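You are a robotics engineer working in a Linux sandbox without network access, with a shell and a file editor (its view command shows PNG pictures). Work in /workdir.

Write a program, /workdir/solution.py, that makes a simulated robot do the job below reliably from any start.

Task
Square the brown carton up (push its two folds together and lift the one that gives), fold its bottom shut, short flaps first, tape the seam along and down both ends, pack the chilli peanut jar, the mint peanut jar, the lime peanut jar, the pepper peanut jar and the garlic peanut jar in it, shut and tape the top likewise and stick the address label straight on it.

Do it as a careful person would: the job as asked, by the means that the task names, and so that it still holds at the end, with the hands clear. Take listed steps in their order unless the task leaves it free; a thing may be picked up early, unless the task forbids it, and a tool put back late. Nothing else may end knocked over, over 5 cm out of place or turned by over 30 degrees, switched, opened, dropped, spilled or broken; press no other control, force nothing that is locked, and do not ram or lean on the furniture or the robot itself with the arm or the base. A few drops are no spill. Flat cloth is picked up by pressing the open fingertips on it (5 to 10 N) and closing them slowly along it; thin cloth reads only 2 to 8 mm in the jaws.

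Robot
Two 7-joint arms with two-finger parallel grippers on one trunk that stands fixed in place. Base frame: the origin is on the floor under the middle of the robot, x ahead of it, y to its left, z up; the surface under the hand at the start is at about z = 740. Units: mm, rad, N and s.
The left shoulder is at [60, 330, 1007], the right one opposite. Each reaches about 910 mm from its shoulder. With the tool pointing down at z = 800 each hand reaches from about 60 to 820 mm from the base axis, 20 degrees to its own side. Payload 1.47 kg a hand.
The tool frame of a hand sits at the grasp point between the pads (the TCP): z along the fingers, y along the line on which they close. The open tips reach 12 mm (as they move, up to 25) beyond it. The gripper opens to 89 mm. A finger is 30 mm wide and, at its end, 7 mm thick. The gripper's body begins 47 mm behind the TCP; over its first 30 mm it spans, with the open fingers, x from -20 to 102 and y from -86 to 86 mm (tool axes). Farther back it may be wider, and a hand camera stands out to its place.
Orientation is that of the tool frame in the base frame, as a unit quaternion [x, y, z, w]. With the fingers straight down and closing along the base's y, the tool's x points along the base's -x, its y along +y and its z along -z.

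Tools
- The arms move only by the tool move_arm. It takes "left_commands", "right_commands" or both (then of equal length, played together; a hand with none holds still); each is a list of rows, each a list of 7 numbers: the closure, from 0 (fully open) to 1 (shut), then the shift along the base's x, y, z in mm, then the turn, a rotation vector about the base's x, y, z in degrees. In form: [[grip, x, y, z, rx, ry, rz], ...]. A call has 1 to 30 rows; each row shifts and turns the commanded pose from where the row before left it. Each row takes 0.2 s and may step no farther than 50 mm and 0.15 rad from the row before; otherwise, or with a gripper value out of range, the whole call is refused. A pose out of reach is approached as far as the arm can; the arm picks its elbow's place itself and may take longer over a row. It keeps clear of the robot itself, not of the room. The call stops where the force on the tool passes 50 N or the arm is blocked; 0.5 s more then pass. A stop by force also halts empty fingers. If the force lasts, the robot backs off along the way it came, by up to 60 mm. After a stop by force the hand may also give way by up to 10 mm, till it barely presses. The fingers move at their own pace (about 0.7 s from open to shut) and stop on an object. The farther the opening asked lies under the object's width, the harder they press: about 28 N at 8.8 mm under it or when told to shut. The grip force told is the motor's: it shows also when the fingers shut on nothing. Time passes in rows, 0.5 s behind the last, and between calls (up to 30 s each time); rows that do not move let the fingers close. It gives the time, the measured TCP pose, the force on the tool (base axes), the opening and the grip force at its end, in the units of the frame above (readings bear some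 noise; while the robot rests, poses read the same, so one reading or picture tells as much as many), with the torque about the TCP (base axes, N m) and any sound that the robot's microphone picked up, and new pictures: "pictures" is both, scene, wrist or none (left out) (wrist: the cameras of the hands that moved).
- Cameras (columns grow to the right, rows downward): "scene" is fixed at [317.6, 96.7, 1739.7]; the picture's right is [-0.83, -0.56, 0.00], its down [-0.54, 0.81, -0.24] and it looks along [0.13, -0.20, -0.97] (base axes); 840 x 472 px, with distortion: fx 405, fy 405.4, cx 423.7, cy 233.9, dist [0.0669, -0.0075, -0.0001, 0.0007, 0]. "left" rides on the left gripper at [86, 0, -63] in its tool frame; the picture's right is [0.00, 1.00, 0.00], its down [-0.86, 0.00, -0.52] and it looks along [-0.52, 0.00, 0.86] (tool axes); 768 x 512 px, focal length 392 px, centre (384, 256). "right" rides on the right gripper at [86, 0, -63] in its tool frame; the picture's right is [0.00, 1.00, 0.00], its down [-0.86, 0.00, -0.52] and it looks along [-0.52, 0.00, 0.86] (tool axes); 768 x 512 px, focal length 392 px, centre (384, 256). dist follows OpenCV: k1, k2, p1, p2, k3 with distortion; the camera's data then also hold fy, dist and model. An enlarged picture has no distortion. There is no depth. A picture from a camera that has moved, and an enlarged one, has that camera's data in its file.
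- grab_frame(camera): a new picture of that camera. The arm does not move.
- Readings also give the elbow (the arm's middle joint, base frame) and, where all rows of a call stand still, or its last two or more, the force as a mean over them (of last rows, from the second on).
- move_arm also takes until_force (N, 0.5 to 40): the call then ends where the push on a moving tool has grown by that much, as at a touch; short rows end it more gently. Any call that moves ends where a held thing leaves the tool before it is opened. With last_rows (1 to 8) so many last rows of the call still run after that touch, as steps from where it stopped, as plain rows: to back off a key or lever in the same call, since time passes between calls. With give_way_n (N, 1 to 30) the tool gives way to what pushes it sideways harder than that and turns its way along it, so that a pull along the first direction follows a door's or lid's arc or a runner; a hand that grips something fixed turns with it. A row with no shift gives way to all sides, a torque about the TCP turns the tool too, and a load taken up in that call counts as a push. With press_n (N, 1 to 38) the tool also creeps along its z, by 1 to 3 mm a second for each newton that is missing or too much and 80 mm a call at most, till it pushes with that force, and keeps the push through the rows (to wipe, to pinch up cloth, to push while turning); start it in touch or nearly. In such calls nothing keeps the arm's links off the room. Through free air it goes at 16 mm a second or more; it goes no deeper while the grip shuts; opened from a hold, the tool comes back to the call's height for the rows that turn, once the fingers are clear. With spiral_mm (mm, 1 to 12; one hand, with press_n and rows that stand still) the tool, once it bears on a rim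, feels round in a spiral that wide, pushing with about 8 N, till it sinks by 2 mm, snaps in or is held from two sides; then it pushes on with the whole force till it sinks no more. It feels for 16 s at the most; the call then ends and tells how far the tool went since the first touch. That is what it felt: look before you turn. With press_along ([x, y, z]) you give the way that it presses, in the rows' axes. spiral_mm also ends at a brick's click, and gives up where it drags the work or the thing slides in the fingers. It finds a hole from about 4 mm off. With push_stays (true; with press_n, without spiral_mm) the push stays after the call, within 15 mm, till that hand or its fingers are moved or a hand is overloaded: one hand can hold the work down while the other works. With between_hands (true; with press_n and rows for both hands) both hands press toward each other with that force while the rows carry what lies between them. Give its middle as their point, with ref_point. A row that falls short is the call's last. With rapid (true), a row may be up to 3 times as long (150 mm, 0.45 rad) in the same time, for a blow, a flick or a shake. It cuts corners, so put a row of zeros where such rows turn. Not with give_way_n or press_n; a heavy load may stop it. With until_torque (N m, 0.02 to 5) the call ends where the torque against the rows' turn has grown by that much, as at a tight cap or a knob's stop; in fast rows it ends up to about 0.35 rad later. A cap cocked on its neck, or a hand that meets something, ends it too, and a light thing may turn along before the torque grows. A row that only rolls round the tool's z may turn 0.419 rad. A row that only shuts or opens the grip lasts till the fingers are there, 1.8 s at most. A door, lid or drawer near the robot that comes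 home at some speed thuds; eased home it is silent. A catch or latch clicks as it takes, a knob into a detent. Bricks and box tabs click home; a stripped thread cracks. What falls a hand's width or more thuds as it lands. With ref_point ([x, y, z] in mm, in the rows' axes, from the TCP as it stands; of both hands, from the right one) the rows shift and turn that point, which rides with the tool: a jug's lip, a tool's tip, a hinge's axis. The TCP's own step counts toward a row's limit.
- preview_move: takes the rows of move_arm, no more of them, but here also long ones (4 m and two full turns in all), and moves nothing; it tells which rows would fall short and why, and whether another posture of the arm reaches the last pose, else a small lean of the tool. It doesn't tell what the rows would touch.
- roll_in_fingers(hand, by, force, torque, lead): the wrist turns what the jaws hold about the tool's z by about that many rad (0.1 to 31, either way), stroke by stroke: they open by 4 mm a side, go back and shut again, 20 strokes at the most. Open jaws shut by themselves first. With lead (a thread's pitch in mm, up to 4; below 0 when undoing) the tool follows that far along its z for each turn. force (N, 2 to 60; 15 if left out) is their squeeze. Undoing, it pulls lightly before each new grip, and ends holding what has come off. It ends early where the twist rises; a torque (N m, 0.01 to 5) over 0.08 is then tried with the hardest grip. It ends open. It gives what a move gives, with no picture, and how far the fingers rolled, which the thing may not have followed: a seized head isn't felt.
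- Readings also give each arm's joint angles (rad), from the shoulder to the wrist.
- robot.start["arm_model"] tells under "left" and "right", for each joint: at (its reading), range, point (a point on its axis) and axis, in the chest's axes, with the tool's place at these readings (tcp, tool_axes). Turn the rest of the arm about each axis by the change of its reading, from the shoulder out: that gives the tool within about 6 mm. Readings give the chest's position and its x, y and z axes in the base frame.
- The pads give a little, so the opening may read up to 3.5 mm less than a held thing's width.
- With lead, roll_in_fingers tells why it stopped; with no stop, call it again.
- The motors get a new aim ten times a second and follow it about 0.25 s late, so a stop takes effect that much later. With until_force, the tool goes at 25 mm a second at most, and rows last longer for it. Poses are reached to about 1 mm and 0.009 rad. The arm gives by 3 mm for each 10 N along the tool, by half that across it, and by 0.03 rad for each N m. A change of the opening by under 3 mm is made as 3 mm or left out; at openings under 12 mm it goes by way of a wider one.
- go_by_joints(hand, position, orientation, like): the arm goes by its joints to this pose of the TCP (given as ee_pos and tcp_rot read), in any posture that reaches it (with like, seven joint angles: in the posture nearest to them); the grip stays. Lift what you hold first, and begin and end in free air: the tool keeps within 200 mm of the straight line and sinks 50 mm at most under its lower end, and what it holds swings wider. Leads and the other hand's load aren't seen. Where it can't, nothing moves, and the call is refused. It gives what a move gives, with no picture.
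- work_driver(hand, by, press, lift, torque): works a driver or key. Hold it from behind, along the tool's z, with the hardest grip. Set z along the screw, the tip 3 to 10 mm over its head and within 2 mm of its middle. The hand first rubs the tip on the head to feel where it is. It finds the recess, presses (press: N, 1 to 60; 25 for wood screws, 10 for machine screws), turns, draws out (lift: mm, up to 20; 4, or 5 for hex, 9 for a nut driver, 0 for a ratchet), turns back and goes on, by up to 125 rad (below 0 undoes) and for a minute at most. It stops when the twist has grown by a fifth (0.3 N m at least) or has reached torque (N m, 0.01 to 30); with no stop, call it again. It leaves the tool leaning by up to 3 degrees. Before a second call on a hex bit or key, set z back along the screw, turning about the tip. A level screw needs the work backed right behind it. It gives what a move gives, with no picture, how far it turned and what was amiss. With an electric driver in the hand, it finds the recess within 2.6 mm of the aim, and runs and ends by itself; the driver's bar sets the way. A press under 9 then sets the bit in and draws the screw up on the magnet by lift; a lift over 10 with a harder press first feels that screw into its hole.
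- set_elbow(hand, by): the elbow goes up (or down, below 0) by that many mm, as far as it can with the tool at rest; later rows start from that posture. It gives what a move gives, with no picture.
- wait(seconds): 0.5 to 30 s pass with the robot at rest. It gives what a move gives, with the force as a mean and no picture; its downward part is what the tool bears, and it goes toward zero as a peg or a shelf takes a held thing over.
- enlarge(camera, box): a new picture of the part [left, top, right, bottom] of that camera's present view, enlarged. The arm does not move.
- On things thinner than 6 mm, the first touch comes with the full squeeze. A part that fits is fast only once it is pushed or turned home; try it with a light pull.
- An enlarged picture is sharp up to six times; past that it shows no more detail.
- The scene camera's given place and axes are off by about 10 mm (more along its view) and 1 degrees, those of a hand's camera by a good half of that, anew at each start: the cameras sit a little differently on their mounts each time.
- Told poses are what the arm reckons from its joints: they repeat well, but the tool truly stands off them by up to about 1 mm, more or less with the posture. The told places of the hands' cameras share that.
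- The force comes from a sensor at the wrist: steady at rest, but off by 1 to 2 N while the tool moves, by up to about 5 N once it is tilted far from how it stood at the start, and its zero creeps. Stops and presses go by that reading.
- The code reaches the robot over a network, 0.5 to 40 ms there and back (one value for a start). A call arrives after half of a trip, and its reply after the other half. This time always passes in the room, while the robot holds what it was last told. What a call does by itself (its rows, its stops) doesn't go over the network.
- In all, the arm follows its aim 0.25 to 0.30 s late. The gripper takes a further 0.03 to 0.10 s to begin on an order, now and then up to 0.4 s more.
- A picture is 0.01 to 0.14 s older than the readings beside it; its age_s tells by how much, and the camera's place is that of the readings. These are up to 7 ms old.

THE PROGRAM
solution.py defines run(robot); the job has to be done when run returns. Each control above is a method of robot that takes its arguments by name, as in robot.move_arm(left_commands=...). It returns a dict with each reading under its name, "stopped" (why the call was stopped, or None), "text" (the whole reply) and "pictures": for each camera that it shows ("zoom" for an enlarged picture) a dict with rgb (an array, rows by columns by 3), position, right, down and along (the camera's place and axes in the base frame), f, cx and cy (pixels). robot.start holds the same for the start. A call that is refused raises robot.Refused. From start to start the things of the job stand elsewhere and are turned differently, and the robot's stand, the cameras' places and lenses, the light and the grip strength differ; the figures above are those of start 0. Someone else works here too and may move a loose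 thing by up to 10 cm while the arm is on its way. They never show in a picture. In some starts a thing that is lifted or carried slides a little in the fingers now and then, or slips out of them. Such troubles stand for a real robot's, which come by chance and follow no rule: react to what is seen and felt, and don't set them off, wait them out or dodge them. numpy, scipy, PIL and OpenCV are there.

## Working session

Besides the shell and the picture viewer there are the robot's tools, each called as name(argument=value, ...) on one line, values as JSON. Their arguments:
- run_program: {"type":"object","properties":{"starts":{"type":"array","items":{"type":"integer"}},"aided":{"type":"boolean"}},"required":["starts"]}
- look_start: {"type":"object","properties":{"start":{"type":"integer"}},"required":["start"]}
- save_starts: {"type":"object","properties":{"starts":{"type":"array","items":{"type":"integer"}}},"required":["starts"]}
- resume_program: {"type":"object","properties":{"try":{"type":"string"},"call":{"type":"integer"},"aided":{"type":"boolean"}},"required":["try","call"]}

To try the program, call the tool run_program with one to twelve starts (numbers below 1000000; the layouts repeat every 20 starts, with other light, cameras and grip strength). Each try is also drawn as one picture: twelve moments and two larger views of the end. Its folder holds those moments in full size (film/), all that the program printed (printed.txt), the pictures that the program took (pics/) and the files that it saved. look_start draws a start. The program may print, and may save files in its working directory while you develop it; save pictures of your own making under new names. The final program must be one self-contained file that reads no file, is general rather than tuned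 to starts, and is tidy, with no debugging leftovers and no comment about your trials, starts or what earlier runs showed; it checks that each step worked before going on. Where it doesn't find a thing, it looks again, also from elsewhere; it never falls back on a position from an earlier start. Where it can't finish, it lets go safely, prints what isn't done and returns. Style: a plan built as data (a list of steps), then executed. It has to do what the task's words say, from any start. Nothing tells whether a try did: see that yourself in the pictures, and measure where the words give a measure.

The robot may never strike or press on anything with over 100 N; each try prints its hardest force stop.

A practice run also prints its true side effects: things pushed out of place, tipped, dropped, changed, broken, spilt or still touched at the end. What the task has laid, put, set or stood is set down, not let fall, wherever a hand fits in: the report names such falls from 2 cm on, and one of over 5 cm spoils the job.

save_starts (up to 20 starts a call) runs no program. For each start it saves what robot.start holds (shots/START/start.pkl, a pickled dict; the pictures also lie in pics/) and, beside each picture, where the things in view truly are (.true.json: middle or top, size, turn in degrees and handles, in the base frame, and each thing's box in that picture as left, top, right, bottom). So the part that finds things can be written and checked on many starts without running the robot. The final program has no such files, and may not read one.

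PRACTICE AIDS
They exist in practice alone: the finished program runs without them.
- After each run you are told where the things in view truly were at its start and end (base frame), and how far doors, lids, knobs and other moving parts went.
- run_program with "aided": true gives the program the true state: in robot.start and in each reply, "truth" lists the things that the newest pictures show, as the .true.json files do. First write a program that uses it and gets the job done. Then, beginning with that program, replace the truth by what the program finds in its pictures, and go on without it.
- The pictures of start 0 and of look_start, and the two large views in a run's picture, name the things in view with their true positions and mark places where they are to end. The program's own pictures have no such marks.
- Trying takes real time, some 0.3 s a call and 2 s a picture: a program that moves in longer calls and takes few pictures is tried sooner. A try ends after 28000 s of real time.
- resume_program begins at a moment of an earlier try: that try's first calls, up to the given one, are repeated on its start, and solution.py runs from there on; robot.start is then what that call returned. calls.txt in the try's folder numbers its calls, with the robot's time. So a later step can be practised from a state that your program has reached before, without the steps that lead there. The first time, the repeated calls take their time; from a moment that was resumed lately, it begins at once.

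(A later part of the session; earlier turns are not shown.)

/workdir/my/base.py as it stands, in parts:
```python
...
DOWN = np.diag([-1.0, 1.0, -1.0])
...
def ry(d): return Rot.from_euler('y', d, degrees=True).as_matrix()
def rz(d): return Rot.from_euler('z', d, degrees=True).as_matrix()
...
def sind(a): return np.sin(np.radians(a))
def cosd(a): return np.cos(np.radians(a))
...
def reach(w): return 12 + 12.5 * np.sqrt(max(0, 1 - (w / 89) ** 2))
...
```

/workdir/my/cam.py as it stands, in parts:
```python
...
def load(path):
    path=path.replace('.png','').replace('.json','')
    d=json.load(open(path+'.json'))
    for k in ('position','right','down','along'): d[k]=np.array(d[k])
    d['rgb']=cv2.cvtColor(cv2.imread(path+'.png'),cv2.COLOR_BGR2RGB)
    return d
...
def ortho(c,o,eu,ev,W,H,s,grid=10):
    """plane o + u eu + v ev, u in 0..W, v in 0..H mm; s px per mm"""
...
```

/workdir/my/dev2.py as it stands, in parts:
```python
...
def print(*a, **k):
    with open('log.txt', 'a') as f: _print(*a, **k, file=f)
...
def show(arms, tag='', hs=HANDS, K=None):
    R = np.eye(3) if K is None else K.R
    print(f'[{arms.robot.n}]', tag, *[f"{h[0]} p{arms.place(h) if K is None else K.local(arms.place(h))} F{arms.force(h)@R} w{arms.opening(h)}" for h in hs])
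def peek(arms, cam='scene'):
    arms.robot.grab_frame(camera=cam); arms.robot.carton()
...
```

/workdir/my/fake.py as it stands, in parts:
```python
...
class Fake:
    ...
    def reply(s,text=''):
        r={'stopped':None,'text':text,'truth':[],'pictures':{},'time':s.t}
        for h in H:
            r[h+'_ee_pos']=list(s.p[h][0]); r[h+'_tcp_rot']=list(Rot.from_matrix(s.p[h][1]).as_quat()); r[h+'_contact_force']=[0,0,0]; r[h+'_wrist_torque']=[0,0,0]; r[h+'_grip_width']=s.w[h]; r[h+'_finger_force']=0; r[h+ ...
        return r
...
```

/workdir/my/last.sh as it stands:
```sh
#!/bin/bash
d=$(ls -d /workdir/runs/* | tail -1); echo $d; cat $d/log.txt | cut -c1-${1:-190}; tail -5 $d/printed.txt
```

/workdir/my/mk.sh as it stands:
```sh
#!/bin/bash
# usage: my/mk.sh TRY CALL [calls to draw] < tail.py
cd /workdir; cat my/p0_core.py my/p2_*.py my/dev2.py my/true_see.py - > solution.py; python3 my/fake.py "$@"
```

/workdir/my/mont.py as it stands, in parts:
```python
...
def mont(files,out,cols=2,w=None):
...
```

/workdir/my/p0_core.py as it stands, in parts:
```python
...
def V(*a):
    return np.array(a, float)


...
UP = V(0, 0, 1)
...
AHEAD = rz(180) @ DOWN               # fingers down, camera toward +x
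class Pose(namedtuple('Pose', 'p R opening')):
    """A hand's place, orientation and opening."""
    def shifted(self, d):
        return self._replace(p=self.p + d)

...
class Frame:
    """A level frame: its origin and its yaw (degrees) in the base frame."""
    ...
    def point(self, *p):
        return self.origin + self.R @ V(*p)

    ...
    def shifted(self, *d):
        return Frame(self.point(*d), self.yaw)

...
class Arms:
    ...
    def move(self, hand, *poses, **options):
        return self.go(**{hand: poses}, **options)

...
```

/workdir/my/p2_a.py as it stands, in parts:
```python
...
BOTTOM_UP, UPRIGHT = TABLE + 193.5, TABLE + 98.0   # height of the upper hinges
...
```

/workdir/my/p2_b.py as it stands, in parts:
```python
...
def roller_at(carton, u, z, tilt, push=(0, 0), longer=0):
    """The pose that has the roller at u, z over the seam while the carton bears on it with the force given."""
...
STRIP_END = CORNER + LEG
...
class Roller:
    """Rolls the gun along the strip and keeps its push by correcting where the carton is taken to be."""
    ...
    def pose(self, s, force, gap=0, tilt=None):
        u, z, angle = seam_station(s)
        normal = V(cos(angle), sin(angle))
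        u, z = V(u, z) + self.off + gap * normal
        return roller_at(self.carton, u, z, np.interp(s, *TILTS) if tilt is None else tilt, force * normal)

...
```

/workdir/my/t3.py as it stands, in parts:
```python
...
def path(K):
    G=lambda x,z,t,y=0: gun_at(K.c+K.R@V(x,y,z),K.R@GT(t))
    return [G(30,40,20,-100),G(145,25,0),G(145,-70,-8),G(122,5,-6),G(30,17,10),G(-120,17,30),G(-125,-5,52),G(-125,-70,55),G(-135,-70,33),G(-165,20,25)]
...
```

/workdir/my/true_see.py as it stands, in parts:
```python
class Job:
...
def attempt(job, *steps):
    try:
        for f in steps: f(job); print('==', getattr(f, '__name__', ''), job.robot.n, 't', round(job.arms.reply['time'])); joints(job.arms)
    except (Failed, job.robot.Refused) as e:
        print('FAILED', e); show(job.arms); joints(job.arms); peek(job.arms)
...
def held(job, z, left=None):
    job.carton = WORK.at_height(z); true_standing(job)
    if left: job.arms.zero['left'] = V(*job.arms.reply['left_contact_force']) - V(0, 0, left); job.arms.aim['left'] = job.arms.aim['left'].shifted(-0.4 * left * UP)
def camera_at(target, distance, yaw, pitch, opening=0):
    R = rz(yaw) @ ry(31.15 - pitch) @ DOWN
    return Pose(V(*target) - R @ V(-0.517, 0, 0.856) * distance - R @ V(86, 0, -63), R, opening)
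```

View /workdir/my/a.png

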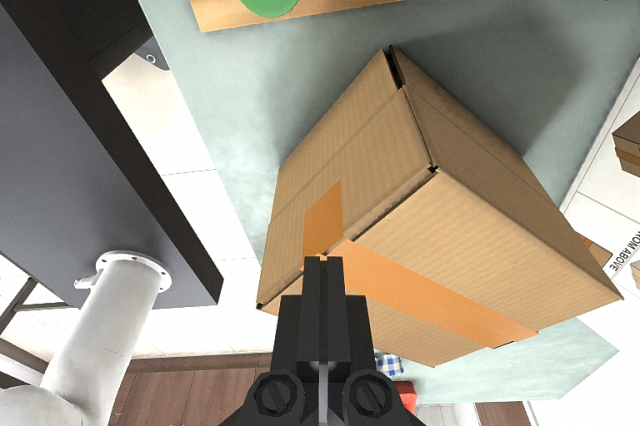

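```bash
cd /workdir; sed -n 115,118p runs/045_start15/calls.txt
my/mk.sh 045_start15 116 <<'EOF'
def run(robot):
    job=Job(robot); held(job,BOTTOM_UP,16); a=job.arms; a.holds['right']='gun'; job.carton=K=Frame((519.5,-150.5,BOTTOM_UP),-44)
    r=Roller(a,K); r.off=V(8.1,-7.7)
    a.zero['right']=V(*a.reply['right_contact_force'])-K.R@V(-4.5,0,0); a.aim['right']=r.pose(-STRIP_END,6)
    def test(job):
        a.move('right',r.pose(-STRIP_END,4,0,46),step=5,turn=3); show(a,'tilt',['right'],K)
        for gap,t in ((6,40),(12,33),(18,26),(26,20),(36,20),(46,20),(56,20),(70,20)):
            a.move('right',r.pose(-STRIP_END,0,gap,t),step=5,turn=3); show(a,f'{gap} {t}',['right'],K)
            if 'snap' in a.heard: break
        peek(a,'left')
    attempt(job,test)
EOF
```

```text
115 213.1 s move_arm
116 215.1 s move_arm
117 218.8 s move_arm
118 221.0 s move_arm
dry ok 10 calls 13 s {'left': array([ 0.1,  0.8,  0.7,  1.2,  0.3,  1.4, -1.8]), 'right': array([ 0.3, -0.7,  0.7,  2.7,  0.2,  0.1, -0.1])}
```

resume_program(try="045_start15", call=116, aided=true)

```text
start 15: the program ran to its end; ended at 230 s after 11 calls; force stops 0; side effects: carton front bottom is still touched; tape gun is still touched; picture: runs/046_start15/film.png
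truly, at the start (base frame, mm): brown carton middle [475.0, -125.0, 742.0], turned -90.0 degrees; chilli peanut jar middle [373.0, 166.0, 788.0], turned -99.0 degrees; brown carton inside top [430.0, -125.0, 838.0], turned -90.0 degrees; mint peanut jar middle [419.0, 74.0, 788.0], turned -90.0 degrees; lime peanut jar middle [465.0, 166.0, 788.0], turned -81.0 degrees; pepper peanut jar middle [511.0, 74.0, 788.0], turned -99.0 degrees; garlic peanut jar middle [557.0, 166.0, 788.0], turned -90.0 degrees; address label middle [669.0, 85.0, 815.0], turned -90.0 degrees; brown carton left bottom flap middle [380.0, -105.0, 749.0], turned to 0.0 degrees (shut 90.0, open 0.0); brown carton front bottom flap middle [376.0, -125.0, 742.0], turned to 0.0 degrees (shut 90.0, open 0.0); brown carton left wall middle [475.0, -105.0, 749.0], turned to 2.0 degrees (shut 90.0, open 0.0); jar board middle [465.0, 120.0, 745.0], turned -90.0 degrees; brown carton back bottom flap middle [376.0, -315.0, 752.0], turned to 0.0 degrees (shut 90.0, open 0.0); brown carton back wall middle [475.0, -315.0, 752.0], turned to 178.0 degrees (shut 90.0, open 0.0); brown carton left top flap middle [570.0, -105.0, 749.0], turned to 0.0 degrees (shut 90.0, open 0.0); brown carton front top flap middle [574.0, -125.0, 742.0], turned to 0.0 degrees (shut 90.0, open 0.0)
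truly, at the end (base frame, mm): brown carton middle [589.0, -87.0, 886.0], turned 136.0 degrees; chilli peanut jar middle [373.0, 166.0, 788.0], turned -99.0 degrees; brown carton inside top [522.0, -157.0, 931.0], turned 136.0 degrees; mint peanut jar middle [419.0, 74.0, 788.0], turned -90.0 degrees; lime peanut jar middle [465.0, 166.0, 788.0], turned -81.0 degrees; pepper peanut jar middle [511.0, 74.0, 788.0], turned -99.0 degrees; garlic peanut jar middle [557.0, 166.0, 788.0], turned -90.0 degrees; address label middle [669.0, 85.0, 815.0], turned -90.0 degrees; brown carton front bottom flap middle [556.0, -122.0, 937.0], turned to 90.2 degrees (shut 90.0, open 0.0); red tape gun middle [378.0, -17.0, 1016.0], turned -53.0 degrees; brown carton right bottom flap middle [469.0, -108.0, 933.0], turned to 90.0 degrees (shut 90.0, open 0.0); brown carton back bottom flap middle [484.0, -188.0, 937.0], turned to 90.2 degrees (shut 90.0, open 0.0); brown carton right wall middle [435.0, -74.0, 886.0], turned to 88.0 degrees (shut 90.0, open 0.0); brown carton left bottom flap middle [570.0, -201.0, 933.0], turned to 90.0 degrees (shut 90.0, open 0.0); brown carton left wall middle [604.0, -236.0, 886.0], turned to 88.0 degrees (shut 90.0, open 0.0); brown carton back wall middle [450.0, -223.0, 886.0], turned to 92.0 degrees (shut 90.0, open 0.0)
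truly, parts that move: brown carton left bottom flap turns from 90 (shut) to 0 (open) degrees: 0 at the start, 0 to 90 on the way, 90 at the end; brown carton front bottom flap turns from 90 (shut) to 0 (open) degrees: 0 at the start, 0 to 90.3 on the way, 90.2 at the end; brown carton left wall turns from 90 (shut) to 0 (open) degrees: 2 at the start, 2 to 88 on the way, 88 at the end; brown carton back bottom flap turns from 90 (shut) to 0 (open) degrees: 0 at the start, 0 to 90.2 on the way, 90.2 at the end; brown carton back wall turns from 90 (shut) to 0 (open) degrees: 178 at the start, 92 to 178 on the way, 92 at the end; brown carton left top flap turns from 90 (shut) to 0 (open) degrees: 0 at the start, 0 to 0 on the way, 0 at the end; brown carton front top flap turns from 90 (shut) to 0 (open) degrees: 0 at the start, 0 to 0 on the way, 0 at the end; brown carton right bottom flap turns from 90 (shut) to 0 (open) degrees: 90 at the start, 90 to 90 on the way, 90 at the end
```

```bash
cd /workdir; my/last.sh 150
```

```text
/workdir/runs/046_start15
   [1] carton [589, -87, 886] yaw 136 tilt 90 in [522, -156, 931]  Bb=90 Fb=90 Lb=90 Rb=90 Bw=92 Lw=88 Rw=88
   true [ 519.5 -154.5  886. ] -44.0 expected [ 510.  -148.   933.5] -42
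[2] tilt r p[-237.3    5.1   95.4] F[-5.3 -0.1  1.3] w22.8
[3] 6 40 r p[-230.1    4.2  102.6] F[-2.7 -0.5  1. ] w22.5
[4] 12 33 r p[-216.4    4.8  115.8] F[-5.2 -1.   3.1] w22.5
[5] 18 26 r p[-202.2    5.4  126.9] F[-7.8  0.4  6.7] w21.9
[6] 26 20 r p[-190.6    5.7  134. ] F[-8.9  0.7 10.1] w21.9
[7] 36 20 r p[-196.2    5.   128.6] F[-3.7 -0.4  4. ] w21.9
[8] 46 20 r p[-204.7    4.2  125.7] F[ 0.3 -0.5 -0.3] w21.9
[9] 56 20 r p[-214.7    4.1  126.2] F[ 0.  -0.5 -0.3] w21.9
[10] 70 20 r p[-228.2    4.1  126.1] F[ 0.4 -0.5 -0.4] w21.9
   [11] carton [589, -87, 886] yaw 136 tilt 90 in [522, -157, 931]  Bb=90 Fb=90 Lb=90 Rb=90 Bw=92 Lw=88 Rw=88
== test 11 t 230
   q [0.07, 0.81, 0.66, 1.16, 0.27, 1.43, -1.81] [0.28, -0.68, 0.67, 2.74, 0.2, 0.06, -0.14]
```

```bash
cd /workdir; 
my/mk.sh 045_start15 116 <<'EOF'
def run(robot):
    job=Job(robot); held(job,BOTTOM_UP,16); a=job.arms; a.holds['right']='gun'; job.carton=K=Frame((519.5,-150.5,BOTTOM_UP),-44)
    r=Roller(a,K); r.off=V(8.1,-7.7)
    a.zero['right']=V(*a.reply['right_contact_force'])-K.R@V(-4.5,0,0); a.aim['right']=r.pose(-STRIP_END,6)
    def test(job):
        s=-STRIP_END+22
        a.move('right',r.pose(s,4,0,55),step=5,turn=3); show(a,'tilt',['right'],K)
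        for t in (48,45,42,39,36,33,30):
            a.move('right',r.pose(s,3.5,0,t),step=5,turn=3); show(a,f'{t}',['right'],K)
            if 'snap' in a.heard: break
        a.move('right',r.pose(s,0,35,t),step=8)
        a.move('right',roller_at(K,-170,50,25)); a.move('right',roller_at(K,0,60,0)); a.move('right',roller_at(K,150,60,-30))
        here=a.aim['left']; a.move('left', here.shifted(20 * UP), here.shifted(V(-60, 170, 110)))
        a.move('left',Pose(V(450,180,1100),AHEAD,0),camera_at(K.point(-118,0,-30),200,K.yaw-55,55)); peek(a,'left')
    attempt(job,test)
EOF
```

```text
dry ok 15 calls 26 s {'left': array([-1. , -0.2,  1.5,  2. ,  0.7,  1.1,  1.6]), 'right': array([ 0.2,  0.6, -0.9,  1.2,  1.5,  1.7, -1.1])}
```

resume_program(try="045_start15", call=116, aided=true)

```text
start 15: the program ran to its end; ended at 238 s after 12 calls; force stops 0; side effects: tape gun is still touched; picture: runs/047_start15/film.png
truly, at the start (base frame, mm): brown carton middle [475.0, -125.0, 742.0], turned -90.0 degrees; chilli peanut jar middle [373.0, 166.0, 788.0], turned -99.0 degrees; brown carton inside top [430.0, -125.0, 838.0], turned -90.0 degrees; mint peanut jar middle [419.0, 74.0, 788.0], turned -90.0 degrees; lime peanut jar middle [465.0, 166.0, 788.0], turned -81.0 degrees; pepper peanut jar middle [511.0, 74.0, 788.0], turned -99.0 degrees; garlic peanut jar middle [557.0, 166.0, 788.0], turned -90.0 degrees; address label middle [669.0, 85.0, 815.0], turned -90.0 degrees; brown carton left bottom flap middle [380.0, -105.0, 749.0], turned to 0.0 degrees (shut 90.0, open 0.0); brown carton front bottom flap middle [376.0, -125.0, 742.0], turned to 0.0 degrees (shut 90.0, open 0.0); brown carton left wall middle [475.0,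 -105.0, 749.0], turned to 2.0 degrees (shut 90.0, open 0.0); jar board middle [465.0, 120.0, 745.0], turned -90.0 degrees; brown carton back bottom flap middle [376.0, -315.0, 752.0], turned to 0.0 degrees (shut 90.0, open 0.0); brown carton back wall middle [475.0, -315.0, 752.0], turned to 178.0 degrees (shut 90.0, open 0.0); brown carton left top flap middle [570.0, -105.0, 749.0], turned to 0.0 degrees (shut 90.0, open 0.0); brown carton front top flap middle [574.0, -125.0, 742.0], turned to 0.0 degrees (shut 90.0, open 0.0)
truly, at the end (base frame, mm): brown carton middle [589.0, -86.0, 886.0], turned 136.0 degrees; chilli peanut jar middle [373.0, 166.0, 788.0], turned -99.0 degrees; brown carton inside top [522.0, -156.0, 931.0], turned 136.0 degrees; garlic peanut jar middle [557.0, 166.0, 788.0], turned -90.0 degrees; address label middle [669.0, 85.0, 815.0], turned -90.0 degrees; red tape gun middle [709.0, -334.0, 1092.0], turned 140.0 degrees; brown carton right bottom flap middle [469.0, -107.0, 933.0], turned to 90.0 degrees (shut 90.0, open 0.0); brown carton right wall middle [435.0, -73.0, 886.0], turned to 88.0 degrees (shut 90.0, open 0.0); brown carton front bottom flap middle [556.0, -121.0, 937.0], turned to 90.2 degrees (shut 90.0, open 0.0); brown carton back bottom flap middle [484.0, -186.0, 937.0], turned to 90.1 degrees (shut 90.0, open 0.0); brown carton right top flap middle [436.0, -73.0, 792.0], turned to 0.3 degrees (shut 90.0, open 0.0); brown carton back wall middle [450.0, -221.0, 886.0], turned to 92.0 degrees (shut 90.0, open 0.0); brown carton left bottom flap middle [570.0, -200.0, 933.0], turned to 90.0 degrees (shut 90.0, open 0.0); brown carton front top flap middle [589.0, -86.0, 788.0], turned to -0.5 degrees (shut 90.0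, open 0.0); jar board middle [465.0, 120.0, 745.0], turned -90.0 degrees; brown carton left wall middle [604.0, -235.0, 886.0], turned to 88.0 degrees (shut 90.0, open 0.0)
truly, parts that move: brown carton left bottom flap turns from 90 (shut) to 0 (open) degrees: 0 at the start, 0 to 90 on the way, 90 at the end; brown carton front bottom flap turns from 90 (shut) to 0 (open) degrees: 0 at the start, 0 to 90.2 on the way, 90.2 at the end; brown carton left wall turns from 90 (shut) to 0 (open) degrees: 2 at the start, 2 to 88 on the way, 88 at the end; brown carton back bottom flap turns from 90 (shut) to 0 (open) degrees: 0 at the start, 0 to 90.2 on the way, 90.1 at the end; brown carton back wall turns from 90 (shut) to 0 (open) degrees: 178 at the start, 92 to 178 on the way, 92 at the end; brown carton left top flap turns from 90 (shut) to 0 (open) degrees: 0 at the start, 0 to 0 on the way, 0 at the end; brown carton front top flap turns from 90 (shut) to 0 (open) degrees: 0 at the start, -0.5 to 0 on the way, -0.5 at the end; brown carton right bottom flap turns from 90 (shut) to 0 (open) degrees: 90 at the start, 90 to 90 on the way, 90 at the end
```

```bash
cd /workdir; my/last.sh 150
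```

```text
/workdir/runs/047_start15
   [1] carton [589, -87, 886] yaw 136 tilt 90 in [522, -156, 931]  Bb=90 Fb=90 Lb=90 Rb=90 Bw=92 Lw=88 Rw=88
   true [ 519.5 -154.5  886. ] -44.0 expected [ 510.  -148.   933.5] -42
[2] tilt r p[-261.6    5.    95.2] F[-3.7 -0.2 -1. ] w22.8
[3] 48 r p[-242.1    4.6  111.5] F[-4.  -0.2 -0.7] w22.8
[4] 45 r p[-233.9    4.7  117.5] F[-3.9 -0.6 -0.1] w22.8
   [5 move_arm] heard: snap
[5] 42 r p[-226.2    4.6  123.5] F[-5.1 -0.5  0.7] w22.8
   [12] carton [589, -86, 886] yaw 136 tilt 90 in [522, -156, 931]  Bb=90 Fb=90 Lb=90 Rb=90 Rt=0 Bw=92 Rw=88
== test 12 t 238
   q [-1.04, -0.25, 1.52, 2.04, 0.75, 1.09, 1.57] [0.08, 0.6, -0.69, 1.13, 1.37, 1.66, -1.05]
```

```bash
cd /workdir; python3 - <<'E'
import sys,glob; sys.path.insert(0,'my')
from cam import *; from base import *; from mont import mont
ims=[]
for r in ('045','047'):
    c=load(sorted(glob.glob(f'runs/{r}_start15/pics/*_left.png'))[-1]); K=Box((520,-154,933.5),-44)
    o=K.c+K.R@V(-118.6,100,15); ims.append(ortho(c,o,K.R@V(0,-1,0),V(0,0,-1),200,130,3,0))
    for z in range(10,120,10): cv2.line(ims[-1],(0,30+z*3),(25 if z%50 else 60,30+z*3),(255,0,0),1)
mont(ims,'my/a.png',2)
E
```

```text
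(no output)
```

View /workdir/my/a.png

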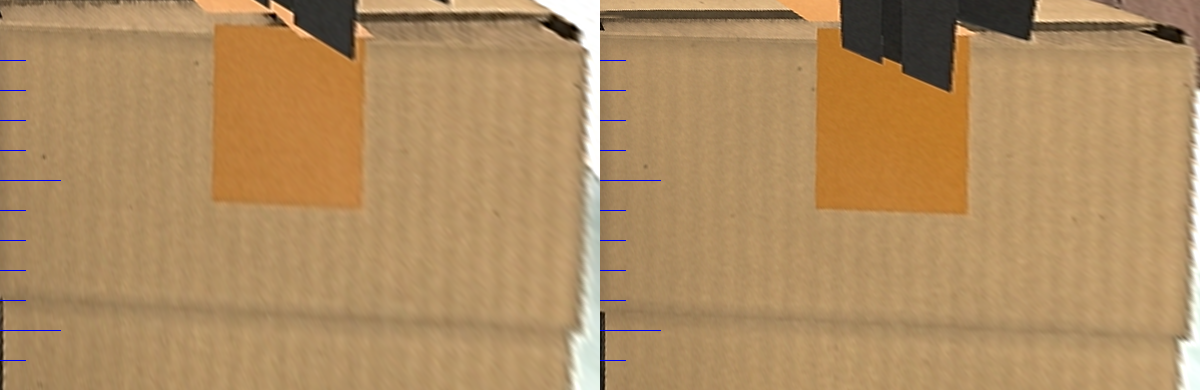

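```bash
cd /workdir; cat > my/t11.py <<'EOF'
from base import *
from scipy.optimize import differential_evolution, minimize
import itertools,sys
w=61; e=reach(w)
def box(x,y,z,n=3): return np.array(list(itertools.product(*[np.linspace(a,b,n) for a,b in (x,y,z)])))
F=np.vstack([box((-15,15),(s*w/2,s*(w/2+7)),(e-11,e)) for s in (1,-1)]+[box((-15,15),(s*w/2,s*(w/2+13)),(e-45,e-11)) for s in (1,-1)])
Hd=np.vstack([box((-15,15),(-w/2-42,w/2+42),(-70,-22),2),box((-25,25),(-52,52),(-130,-47),2),box((75,110),(-20,20),(-100,-58),2),box((-55,-28),(-20,20),(-120,-82),2)]+[[V(42*cosd(a),42*sind(a),z) for a in range(0,360,30)] for z in (-130,-150)])
ZT=810;TOP=822
def slot(u,v,yaw,be):
    R=rz(yaw)@ry(be)@DOWN; return Hd@R.T+V(u,v,ZT),F@R.T+V(u,v,ZT)
def score(x,detail=False):
    S=x.reshape(-1,4); out=[]
    for i,(u,v,yaw,be) in enumerate(S):
        P,Q=slot(u,v,yaw,be)
        d=np.maximum(np.minimum(115-abs(P[:,0]),95-abs(P[:,1])),P[:,2]-936).min()
        c=[d,111-26-abs(u),91-26-abs(v),P[:,2].min()-TOP+3]
        for a,b,_,_ in S[:i]:
            c+=[(np.hypot(a-u,b-v)-52)*1.3,np.maximum(np.hypot(Q[:,0]-a,Q[:,1]-b)-26,Q[:,2]-TOP).min()*1.3]
        out.append(min(c))
    return out if detail else -(min(out)+0.05*np.mean(out))
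if __name__=='__main__':
    rng=np.random.default_rng(int(sys.argv[1])); res=[]
    for k in range(60):
        x=np.c_[rng.uniform(-75,75,5),rng.uniform(-50,50,5),rng.uniform(-180,180,5),rng.uniform(-10,10,5)].ravel(); f=score(x); s=20
        for it in range(3500):
            y=x.copy(); i=rng.integers(5); y[4*i:4*i+4]+=rng.normal(size=4)*s*V(1,1,2,0.5)*rng.random()**2; y[3::4]=np.clip(y[3::4],-16,20)
            g=score(y)
            if g<f+0.6*(1-it/3000)*rng.random(): x,f=y,g
        res.append((f,x))
    for f,x in sorted(res,key=lambda r:r[0])[:4]: print(np.round(score(x,True),1),[tuple(int(round(a)) for a in (r[0],r[1],(r[2]+180)%360-180,r[3])) for r in x.reshape(-1,4)])
EOF
cd my; (timeout 400 python3 t11.py 1 & timeout 400 python3 t11.py 2; wait)
```

```text
[8.9 8.8 9.  8.8 8.8] [(-67, -7, -163, -13), (33, -52, -88, -14), (65, 8, 23, -13), (-28, 49, 78, -14), (-8, -10, 148, 0)]
[ 9.6 11.8  8.5  8.7  8.6] [(61, 4, -26, -11), (-15, 2, 179, -4), (-74, 8, -180, -15), (18, 52, 91, -14), (28, -51, -94, -14)]
[8.6 8.4 8.4 8.6 8.6] [(-12, -50, -87, -14), (69, -15, -18, -15), (-29, 52, 92, -15), (21, 19, -30, 13), (-67, 7, -155, -14)]
[8.4 9.  8.8 9.6 9.6] [(31, -55, -90, -15), (-68, 7, 173, -13), (-23, -31, -59, -2), (-14, 38, 60, -11), (61, 3, 23, -12)]
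[8.8 9.3 8.7 8.5 9.2] [(66, 12, 16, -14), (-6, 44, 112, -12), (-33, -53, -90, -14), (-73, 13, 176, -15), (22, -27, -121, 0)]
[12.7  8.3  8.3  8.3 11.4] [(-8, -2, 164, 1), (-69, 8, 165, -15), (22, 50, 76, -15), (-33, -55, -91, -15), (53, -9, -32, -6)]
[ 8.5  8.7  8.6 11.7  8.2] [(-29, 50, 93, -15), (68, -7, 15, -14), (9, 6, 153, 14), (-51, -11, -147, -5), (6, -55, -88, -15)]
[ 8.8 10.6  8.4  8.2  9.2] [(-71, -9, 178, -14), (-11, 2, -162, 8), (22, -53, -90, -15), (14, 55, 91, -15), (67, -5, 7, -13)]
```

```bash
cd /workdir; ls; ls my; cat my/p0_core.py
```

```text
my
pics
runs
shots
solution.py
start0
a.png
b.png
base.py
cam.py
dev.py
dev2.py
fake.py
flaps.py
gfit.py
gun.py
kin.py
last.sh
mk.sh
mont.py
opt.py
p0_core.py
p2_a.py
p2_b.py
plan.py
seq.py
st.py
t1.py
t10.py
t11.py
t2.py
t3.py
t4.py
t5.py
t6.py
t7.py
t8.py
t9.py
true_see.py
import re
from collections import namedtuple

import cv2
import numpy as np
from scipy.optimize import least_squares
from scipy.spatial.transform import Rotation

# ---------------------------------------------------------------- geometry

HANDS = ('left', 'right')
JAWS = 89.0


def V(*a):
    return np.array(a, float)


def unit(a):
    return np.asarray(a, float) / np.linalg.norm(a)


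def sin(a):
    return np.sin(np.radians(a))


def cos(a):
    return np.cos(np.radians(a))


def rx(a):
    return Rotation.from_euler('x', a, degrees=True).as_matrix()


def ry(a):
    return Rotation.from_euler('y', a, degrees=True).as_matrix()


def rz(a):
    return Rotation.from_euler('z', a, degrees=True).as_matrix()


def wrap(a, period=360):
    return (a + period / 2) % period - period / 2


def turn_between(A, B):
    return Rotation.from_matrix(B @ A.T).as_rotvec()


def tips(opening):
    """How far the fingertips reach beyond the TCP."""
    return 12 + 12.5 * np.sqrt(max(0, 1 - (opening / JAWS) ** 2))


UP = V(0, 0, 1)
DOWN = np.diag([-1.0, 1.0, -1.0])    # fingers down, camera toward -x
ACROSS = rz(90) @ DOWN               # fingers down, camera toward -y
AHEAD = rz(180) @ DOWN               # fingers down, camera toward +x


class Pose(namedtuple('Pose', 'p R opening')):
    """A hand's place, orientation and opening."""

    def shifted(self, d):
        return self._replace(p=self.p + d)

    def opened(self, opening):
        return self._replace(opening=opening)

    def toward(self, other, t):
        R = Rotation.from_rotvec(turn_between(self.R, other.R) * t).as_matrix() @ self.R
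        return Pose(self.p + (other.p - self.p) * t, R, self.opening + (other.opening - self.opening) * t)


class Frame:
    """A level frame: its origin and its yaw (degrees) in the base frame."""

    def __init__(self, origin, yaw):
        self.origin, self.yaw, self.R = V(*origin), yaw, rz(yaw)

    def point(self, *p):
        return self.origin + self.R @ V(*p)

    def local(self, p):
        return (np.asarray(p) - self.origin) @ self.R

    def shifted(self, *d):
        return Frame(self.point(*d), self.yaw)

    def at_height(self, z):
        return Frame((*self.origin[:2], z), self.yaw)

    def toward(self, other, t):
        return Frame(self.origin + (other.origin - self.origin) * t, self.yaw + (other.yaw - self.yaw) * t)

    def hand(self, p, R, opening=0, part=None):
        """The pose that puts a part of the tool (the middle of the fingertips, if none is named) at p."""
        part = (0, 0, tips(opening)) if part is None else part
        return Pose(self.point(*p) - self.R @ R @ V(*part), self.R @ R, opening)


# ---------------------------------------------------------------- moving

class Failed(Exception):
    """A step could not be finished."""


class Slipped(Failed):
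    """A held thing has left the fingers."""


class Arms:
    """Keeps the commanded poses and turns lists of poses into rows."""

    def __init__(self, robot):
        self.robot, self.reply = robot, robot.start
        self.aim = {h: Pose(self.place(h), self.axes(h), self.opening(h)) for h in HANDS}
        self.zero = {h: np.zeros(3) for h in HANDS}
        self.holds = {h: None for h in HANDS}
        self.heard = ''

    def place(self, hand):
        return V(*self.reply[hand + '_ee_pos'])

    def axes(self, hand):
        return Rotation.from_quat(self.reply[hand + '_tcp_rot']).as_matrix()

    def opening(self, hand):
        return self.reply[hand + '_grip_width']

    def force(self, hand):
        return V(*self.reply.get(hand + '_mean force', self.reply[hand + '_contact_force'])) - self.zero[hand]

    def take(self, reply):
        self.reply = reply
        self.heard += ' ' + (reply.get('heard') or '')

    def adopt(self, *hands):
        """Takes the measured poses as the commanded ones."""
        for h in hands:
            self.aim[h] = Pose(self.place(h), self.axes(h), self.aim[h].opening)

    def tare(self, *hands):
        """Zeroes the force and the tracking error of hands that stand free."""
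        self.take(self.robot.wait(seconds=0.5))
        self.adopt(*hands)
        for h in hands:
            self.zero[h] = self.zero[h] + self.force(h)

    def spell_out(self, ways, step, turn):
        """The hands' ways as equally long lists of poses, one for each row."""
        track = {h: [self.aim[h]] for h in ways}
        for k in range(max(map(len, ways.values()))):
            legs = {h: (track[h][-1], way[min(k, len(way) - 1)]) for h, way in ways.items()}
            rows = max(max(np.linalg.norm(b.p - a.p) / step, np.degrees(np.linalg.norm(turn_between(a.R, b.R))) / turn)
                       for a, b in legs.values())
            rows = max(1, int(np.ceil(rows)))
            for h, (a, b) in legs.items():
                track[h] += [a.toward(b, (i + 1) / rows) for i in range(rows)]
        return {h: poses[1:] for h, poses in track.items()}

    def rows(self, hand, poses):
        return [[float(x) for x in (np.clip(1 - b.opening / JAWS, 0, 1), *(b.p - a.p), *np.degrees(turn_between(a.R, b.R)))]
                for a, b in zip([self.aim[hand]] + poses, poses)]

    def go(self, left=None, right=None, step=45, turn=8, rest=0, **options):
        """Moves through lists of poses. Returns True if a touch that was asked for ended the move."""
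        ways = {h: list(way) + [way[-1]] * rest for h, way in zip(HANDS, (left, right)) if way}
        track = self.spell_out(ways, step, turn)
        while any(track.values()):
            before = dict(self.aim)
            self.take(self.robot.move_arm(**{h + '_commands': self.rows(h, t[:30]) for h, t in track.items()}, **options))
            stopped = self.reply['stopped'] or ''
            row = re.search(r'row (\d+)', stopped)
            done = int(row.group(1)) if row else 30
            for h, poses in track.items():
                self.aim[h] = poses[:done][-1]
            if not stopped and 'out of reach' not in self.reply['text']:
                track = {h: poses[30:] for h, poses in track.items()}
                continue
            self.adopt(*HANDS)
            if 'as much as was asked' in stopped:
                idle = {h: [before[h]] for h in HANDS if h not in track}
                if any(np.linalg.norm(way[0].p - self.aim[h].p) > 2 for h, way in idle.items()):
                    self.go(**idle, step=4)
                return True
            if 'held thing left' not in stopped:
                raise Failed(stopped or 'a pose is out of reach')
            hand = 'left' if 'left hand' in stopped else 'right'
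            if self.holds[hand]:
                raise Slipped('the %s has slipped' % self.holds[hand])
            track = self.spell_out({h: track[h][done - 1:] if h in track else [before[h]] for h in HANDS}, step, turn)
        return False

    def move(self, hand, *poses, **options):
        return self.go(**{hand: poses}, **options)

    def shift(self, hand, d, **options):
        return self.move(hand, self.aim[hand].shifted(d), **options)

    def set_jaws(self, hand, opening):
        self.move(hand, self.aim[hand].opened(opening))

    def swing(self, hand, pose, posture):
        """Goes by the joints, through free air, into the posture nearest to the one given."""
        for _ in range(2):
            self.take(self.robot.go_by_joints(hand=hand, position=pose.p.tolist(), like=list(posture),
                                              orientation=Rotation.from_matrix(pose.R).as_quat().tolist()))
            self.adopt(hand)
            if self.reply['stopped']:
                raise Failed(self.reply['stopped'])
            print('   swing', hand, np.round(self.reply[hand + '_joint angles'], 2).tolist(), posture)
            if abs(self.reply[hand + '_joint angles'][2] - posture[2]) < 0.15:
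                break

    def press(self, hand, way, force, tries=4):
        """Corrects the commanded pose along a direction until the hand pushes that way with the force given."""
        for _ in range(tries):
            missing = force + self.force(hand) @ way
            if abs(missing) < 0.15 * force:
                return
            self.shift(hand, way * np.clip(missing * 0.4, -6, 6), step=4, rest=2)
```

```bash
cd /workdir; cat my/p2_a.py
```

```text
# ---------------------------------------------------------------- the carton

TABLE = 740.0
LONG, SHORT = 117.0, 96.5      # from the carton's middle to the hinges of its short and long flaps
FLAP = 97.0
BOTTOM_UP, UPRIGHT = TABLE + 193.5, TABLE + 98.0   # height of the upper hinges
FOLD_A, FOLD_C = 115.0, -305.0  # the outer folds of the flat carton, from the middle of its lower long wall
WORK = Frame((510, -148, 0), -42)   # where both hands and the tape gun can get at the carton

POSTURES = {
    'lift fold': (0.54, 0.27, 0.2, 1.77, -0.21, 1.21, 0.49),
    'push fold': (0.17, -0.19, -0.3, 2.35, -0.4, 0.91, 1.13),
    'left at flap': (0.2, 0.12, 0.7, 1.68, 0.25, 1.12, -1.0),
    'right at flap': (0.05, 0.2, 0.1, 1.48, 0.08, 1.4, 2.05),
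    'over gun': (-0.3, -0.3, -0.25, 2.45, 0.2, 0.65, 2.4),
}


def open_carton(job):
    """Pushes the two folds together, lifts the one that gives and bends the tube past square, so that it stays open."""
    arms, flat = job.arms, job.carton

    def pusher(y, z, lean, edge=-15):
        return flat.hand((0, y, z), rx(lean - 90) @ ACROSS, part=(edge, 0, tips(0)))

    def lifter(y, z, lean=12):
        return flat.hand((0, y, z), rx(lean) @ AHEAD, part=(0, 6.5, tips(0)))

    def fold_c(angle):
        return FOLD_C + min(135, 220 * (1 - cos(angle)))

    def push(angle, squeeze):
        return pusher(fold_c(angle) - 1 + squeeze, np.interp(angle, [10, 60, 90], [3, 7, 14]),
                      np.interp(angle, [35, 60, 90], [72, 88, 120]))

    def lift(angle, squeeze):
        arm = 230 - squeeze
        return lifter(fold_c(angle) + 193 + arm * cos(angle), 3 + arm * sin(angle) - np.interp(angle, [0, 50, 70], [9, 7, 8]),
                      np.interp(angle, [50, 90], [12, 2]))

    def top(angle, dz):
        return pusher(fold_c(90) + 135 + 230 * cos(angle), 5 + 230 * sin(angle) + dz, 122, 15)

    arms.go(left=[arms.aim['left'].opened(0)], right=[arms.aim['right'].opened(0)])
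    arms.swing('left', lifter(FOLD_A + 14, 220), POSTURES['lift fold'])
    arms.swing('right', pusher(FOLD_C - 14, 220, 72), POSTURES['push fold'])
    arms.go(left=[lifter(FOLD_A + 14, 20)], right=[pusher(FOLD_C - 14, 20, 72)])
    arms.tare(*HANDS)
    arms.go(left=[lifter(FOLD_A + 14, 2.5)], right=[pusher(FOLD_C - 14, 3, 72)], step=8)
    squeeze = 7
    for _ in range(4):
        arms.go(left=[lift(2, squeeze)], right=[push(2, squeeze)], step=4, rest=2)
        missing = 18 - arms.force('left') @ flat.R[:, 1]
        show(arms, 'squeeze %.1f' % squeeze, K=flat)
        if abs(missing) < 2:
            break
        squeeze += np.clip(0.5 * missing, -4, 4)
    along = squeeze
    for angle in range(10, 91, 10):
        squeeze = np.interp(angle, [10, 40], [squeeze, 3])
        arms.go(left=[lift(angle - 5, along), lift(angle, along)], right=[push(angle - 5, squeeze), push(angle, squeeze)],
                step=10, rest=1)
        wanted = np.interp(angle, [10, 30, 50, 70], [10, 5, 5, 6])
        along += 0.5 * (wanted - arms.force('left') @ flat.R @ V(0, cos(angle), sin(angle)))
    show(arms, 'along %.1f' % along, K=flat)

    aside = arms.aim['right'].shifted(flat.R @ V(0, -25, 15))
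    arms.move('right', aside, aside.shifted(flat.R @ V(0, -25, 245)), top(90, 25), top(90, 12))
    arms.tare('right')
    if not arms.move('right', top(90, -12), step=4, until_force=3) and not DRY:
        raise Failed('the carton did not rise')
    dz = arms.place('right')[2] - top(90, 0).p[2] - 3 if not DRY else -3
    arms.move('right', top(90, dz), rest=1)
    aside = arms.aim['left'].shifted(flat.R @ V(0, 30, 15))
    arms.move('left', aside, aside.shifted(flat.R @ V(0, 60, 0)))
    for angle in (100, 110, 120, 127, 115, 100, 91):
        arms.move('right', top(angle, dz), step=10, rest=1)
        dz += 0.25 * (arms.force('right')[2] - 5)
    job.carton = flat.shifted(0, fold_c(90) + 95, LONG + 1)


def clasp(hand, middle, roll, half, droop):
    """A shut fingertip against one of two opposite walls; the walls face along the frame's y."""
    s = 1 if hand == 'left' else -1
    return middle.hand((0, s * half, 0), ry(roll) @ rx(s * (droop - 90)) @ AHEAD, part=(0, s * 6.5, tips(0)))


def both_clasp(stations, half, droop):
    return {h: [clasp(h, middle, roll, half, droop) for middle, roll in stations] for h in HANDS}


def squeeze_walls(arms, middle, roll, half, droop, force=7):
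    """Closes both hands on two walls; returns the half distance at which they press with the force given."""
    for _ in range(6):
        arms.go(**both_clasp([(middle, roll)], half, droop), step=4, rest=2)
        missing = force - (arms.force('left') - arms.force('right')) @ middle.R[:, 1] / 2
        show(arms, 'half %.1f' % half, K=middle)
        if abs(missing) < 1.2 or DRY:
            return half
        half -= np.clip(0.5 * missing, -3, 3)
    raise Failed('the carton is not between the hands')


def stand_carton(job):
    """Takes the lying tube between both hands and stands it with its bottom flaps up."""
    arms, middle, droop = job.arms, job.carton, 35
    arms.move('left', clasp('left', middle.shifted(0, 0, 60), -40, 130, droop), clasp('left', middle, -40, 110, droop))
    arms.tare('left')
    arms.move('left', clasp('left', middle, -40, 97, droop), step=4)
    above = arms.aim['right'].shifted(30 * UP)
    arms.move('right', above, above.shifted(middle.R @ V(0, -200, 0)),
              clasp('right', middle.shifted(0, 0, 100), -40, 140, droop), clasp('right', middle, -40, 112, droop))
    arms.tare('right')
    half = squeeze_walls(arms, middle, -40, 94, droop)
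    high = middle.shifted(0, 0, 80)
    there = Frame((490, -170, high.origin[2]), -18)
    down = there.at_height(TABLE + 148)
    arms.go(**both_clasp([(high, -40), (high.toward(there, 0.5), 5), (there, 50)], half, droop), step=15, turn=4.5)
    arms.go(**both_clasp([(down, 50)], half, droop), step=8, rest=1)
    show(arms, 'down', K=down)
    arms.go(**both_clasp([(down, 50)], 120, droop), step=8)
    arms.go(**both_clasp([(down.shifted(0, 0, 40), 10), (down.shifted(0, 0, 190), -10)], 150, droop))
    job.carton = there.at_height(BOTTOM_UP)


def carry_to_work(job):
    """Pinches both short flaps, which squares the carton, and takes it to the work place."""
    arms, carton = job.arms, job.carton
    goal = WORK.at_height(carton.origin[2])

    def pinch(*stations):
        return {h: [frame.hand((u, 0, height), rx(lean) @ ACROSS, opening, part=(0, 0, 0)) for frame, height, opening in stations]
                for h, u, lean in (('left', -LONG, -22), ('right', LONG, 8))}

    for h, (pose,) in pinch((carton, 150, 0)).items():
        arms.swing(h, pose, POSTURES[h + ' at flap'])
    arms.go(**pinch((carton, 130, 56), (carton, 76, 56)), step=20)
    arms.tare(*HANDS)
    arms.go(**pinch((carton, 76, 0)))
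    show(arms, 'pinched', K=carton)
    arms.go(**pinch(*[(carton.toward(goal, t), 82, 0) for t in np.linspace(0, 1, 5)], (goal, 76, 0)), step=10, turn=3, rest=1)
    show(arms, 'drawn', K=goal)
    arms.go(**pinch((goal, 76, 30)))
    arms.go(**pinch((goal, 140, 30)))
    job.carton = goal


def on_flap(carton, hinge, inward, R, angle, radius, gap=0, shift=(0, 0, 0), opening=0):
    """The fingertips' end face on a flap that is folded in by the angle given, its middle that far from the hinge."""
    inward = V(*inward)
    along, normal = inward * sin(angle) + UP * cos(angle), UP * sin(angle) - inward * cos(angle)
    corner = min((R @ V(i * 15, j * 6.5, 0) for i in (1, -1) for j in (1, -1)), key=lambda p: p @ (normal - 0.05 * inward))
    face = unit(np.cross(np.cross(along, normal), R[:, 2]))
    face *= np.sign(face @ (inward + UP))
    p = V(*hinge) + along * (radius + corner @ (face - along)) + normal * (2 + gap - corner @ normal) + V(*shift)
    return carton.hand(p, R, opening)


HOLD_U = -62


def fold_flaps(job):
    """Folds the short flaps, then the long ones. The left hand stays across the seam."""
    arms, carton = job.arms, job.carton

    def far_short(angle, gap=0, up=0, opening=0):
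        R = rx(np.interp(angle, [52, 66, 85], [0, 14, 25])) @ ACROSS
        return on_flap(carton, (LONG, -14, 0), (-1, 0, 0), R, angle, 60, gap, (-0.76 * opening, 0, up), opening)

    def near_short(angle, gap=0, up=0):
        return on_flap(carton, (-LONG, 4, 0), (1, 0, 0), rx(-16) @ ry(-27) @ ACROSS, angle, 62, gap, (0, 0, up))

    def left_long(angle, gap=0, up=0, slide=0):
        R = rx(-35 * (1 - slide)) @ ry(-15 * slide) @ ACROSS
        return on_flap(carton, (HOLD_U - 10 * (1 - slide), SHORT, 3), (0, -1, 0), R, angle, 64, gap, (0, -32.5 * slide, up))

    def right_long(angle, gap=0, up=0):
        return on_flap(carton, (45, -SHORT, 3), (0, 1, 0), rx(25) @ ry(10) @ ACROSS, angle, 66, gap, (0, 0, up))

    arms.go(left=[near_short(0, 18, 65)], right=[far_short(0, 18, 65)])
    arms.go(left=[near_short(0, 15)], right=[far_short(0, 15)], step=20)
    arms.tare(*HANDS)
    for angles in (range(5, 46, 5), range(50, 91, 5)):
        arms.go(left=[near_short(a) for a in angles], right=[far_short(a) for a in angles], step=8, turn=4, rest=1)
        show(arms, 'short', K=carton); peek(arms)
    arms.go(left=[near_short(96)], right=[far_short(90, 2)] + [far_short(90, 3, 0, w) for w in range(12, 73, 10)]
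            + [far_short(90, -3, 0, 72)], rest=1)
    show(arms, 'spread', K=carton); peek(arms)

    here = arms.aim['left']
    arms.move('left', here.shifted(carton.R @ V(-25, 10, 50)), here.shifted(carton.R @ V(-25, 40, 115)),
              left_long(0, 20, 60), left_long(0, 12))
    arms.move('left', *[left_long(a) for a in range(10, 81, 10)], step=8, rest=1)
    show(arms, 'left long', K=carton); peek(arms)
    here = arms.aim['right']
    arms.go(left=[left_long(80), left_long(80), left_long(90, -7)],
            right=[here.shifted(carton.R @ V(0, -20, 45)), here.shifted(carton.R @ V(0, -50, 130)),
                   right_long(0, 25, 60), right_long(0, 12)])
    arms.move('right', *[right_long(a) for a in range(10, 91, 10)], step=8, rest=1)
    show(arms, 'right long', K=carton); peek(arms)
    arms.go(left=[left_long(90, 1, slide=t) for t in (0, 0.25, 0.5, 0.75, 1)] + [left_long(90, -7, slide=1)],
            right=[right_long(90, -5)], turn=5, rest=2)
    arms.press('left', -UP, 18)
    show(arms, 'held', K=carton)
    arms.move('right', right_long(90, 30), right_long(90, 30).shifted(carton.R @ V(30, -110, 110)))
    show(arms, 'right off', K=carton); peek(arms)
```

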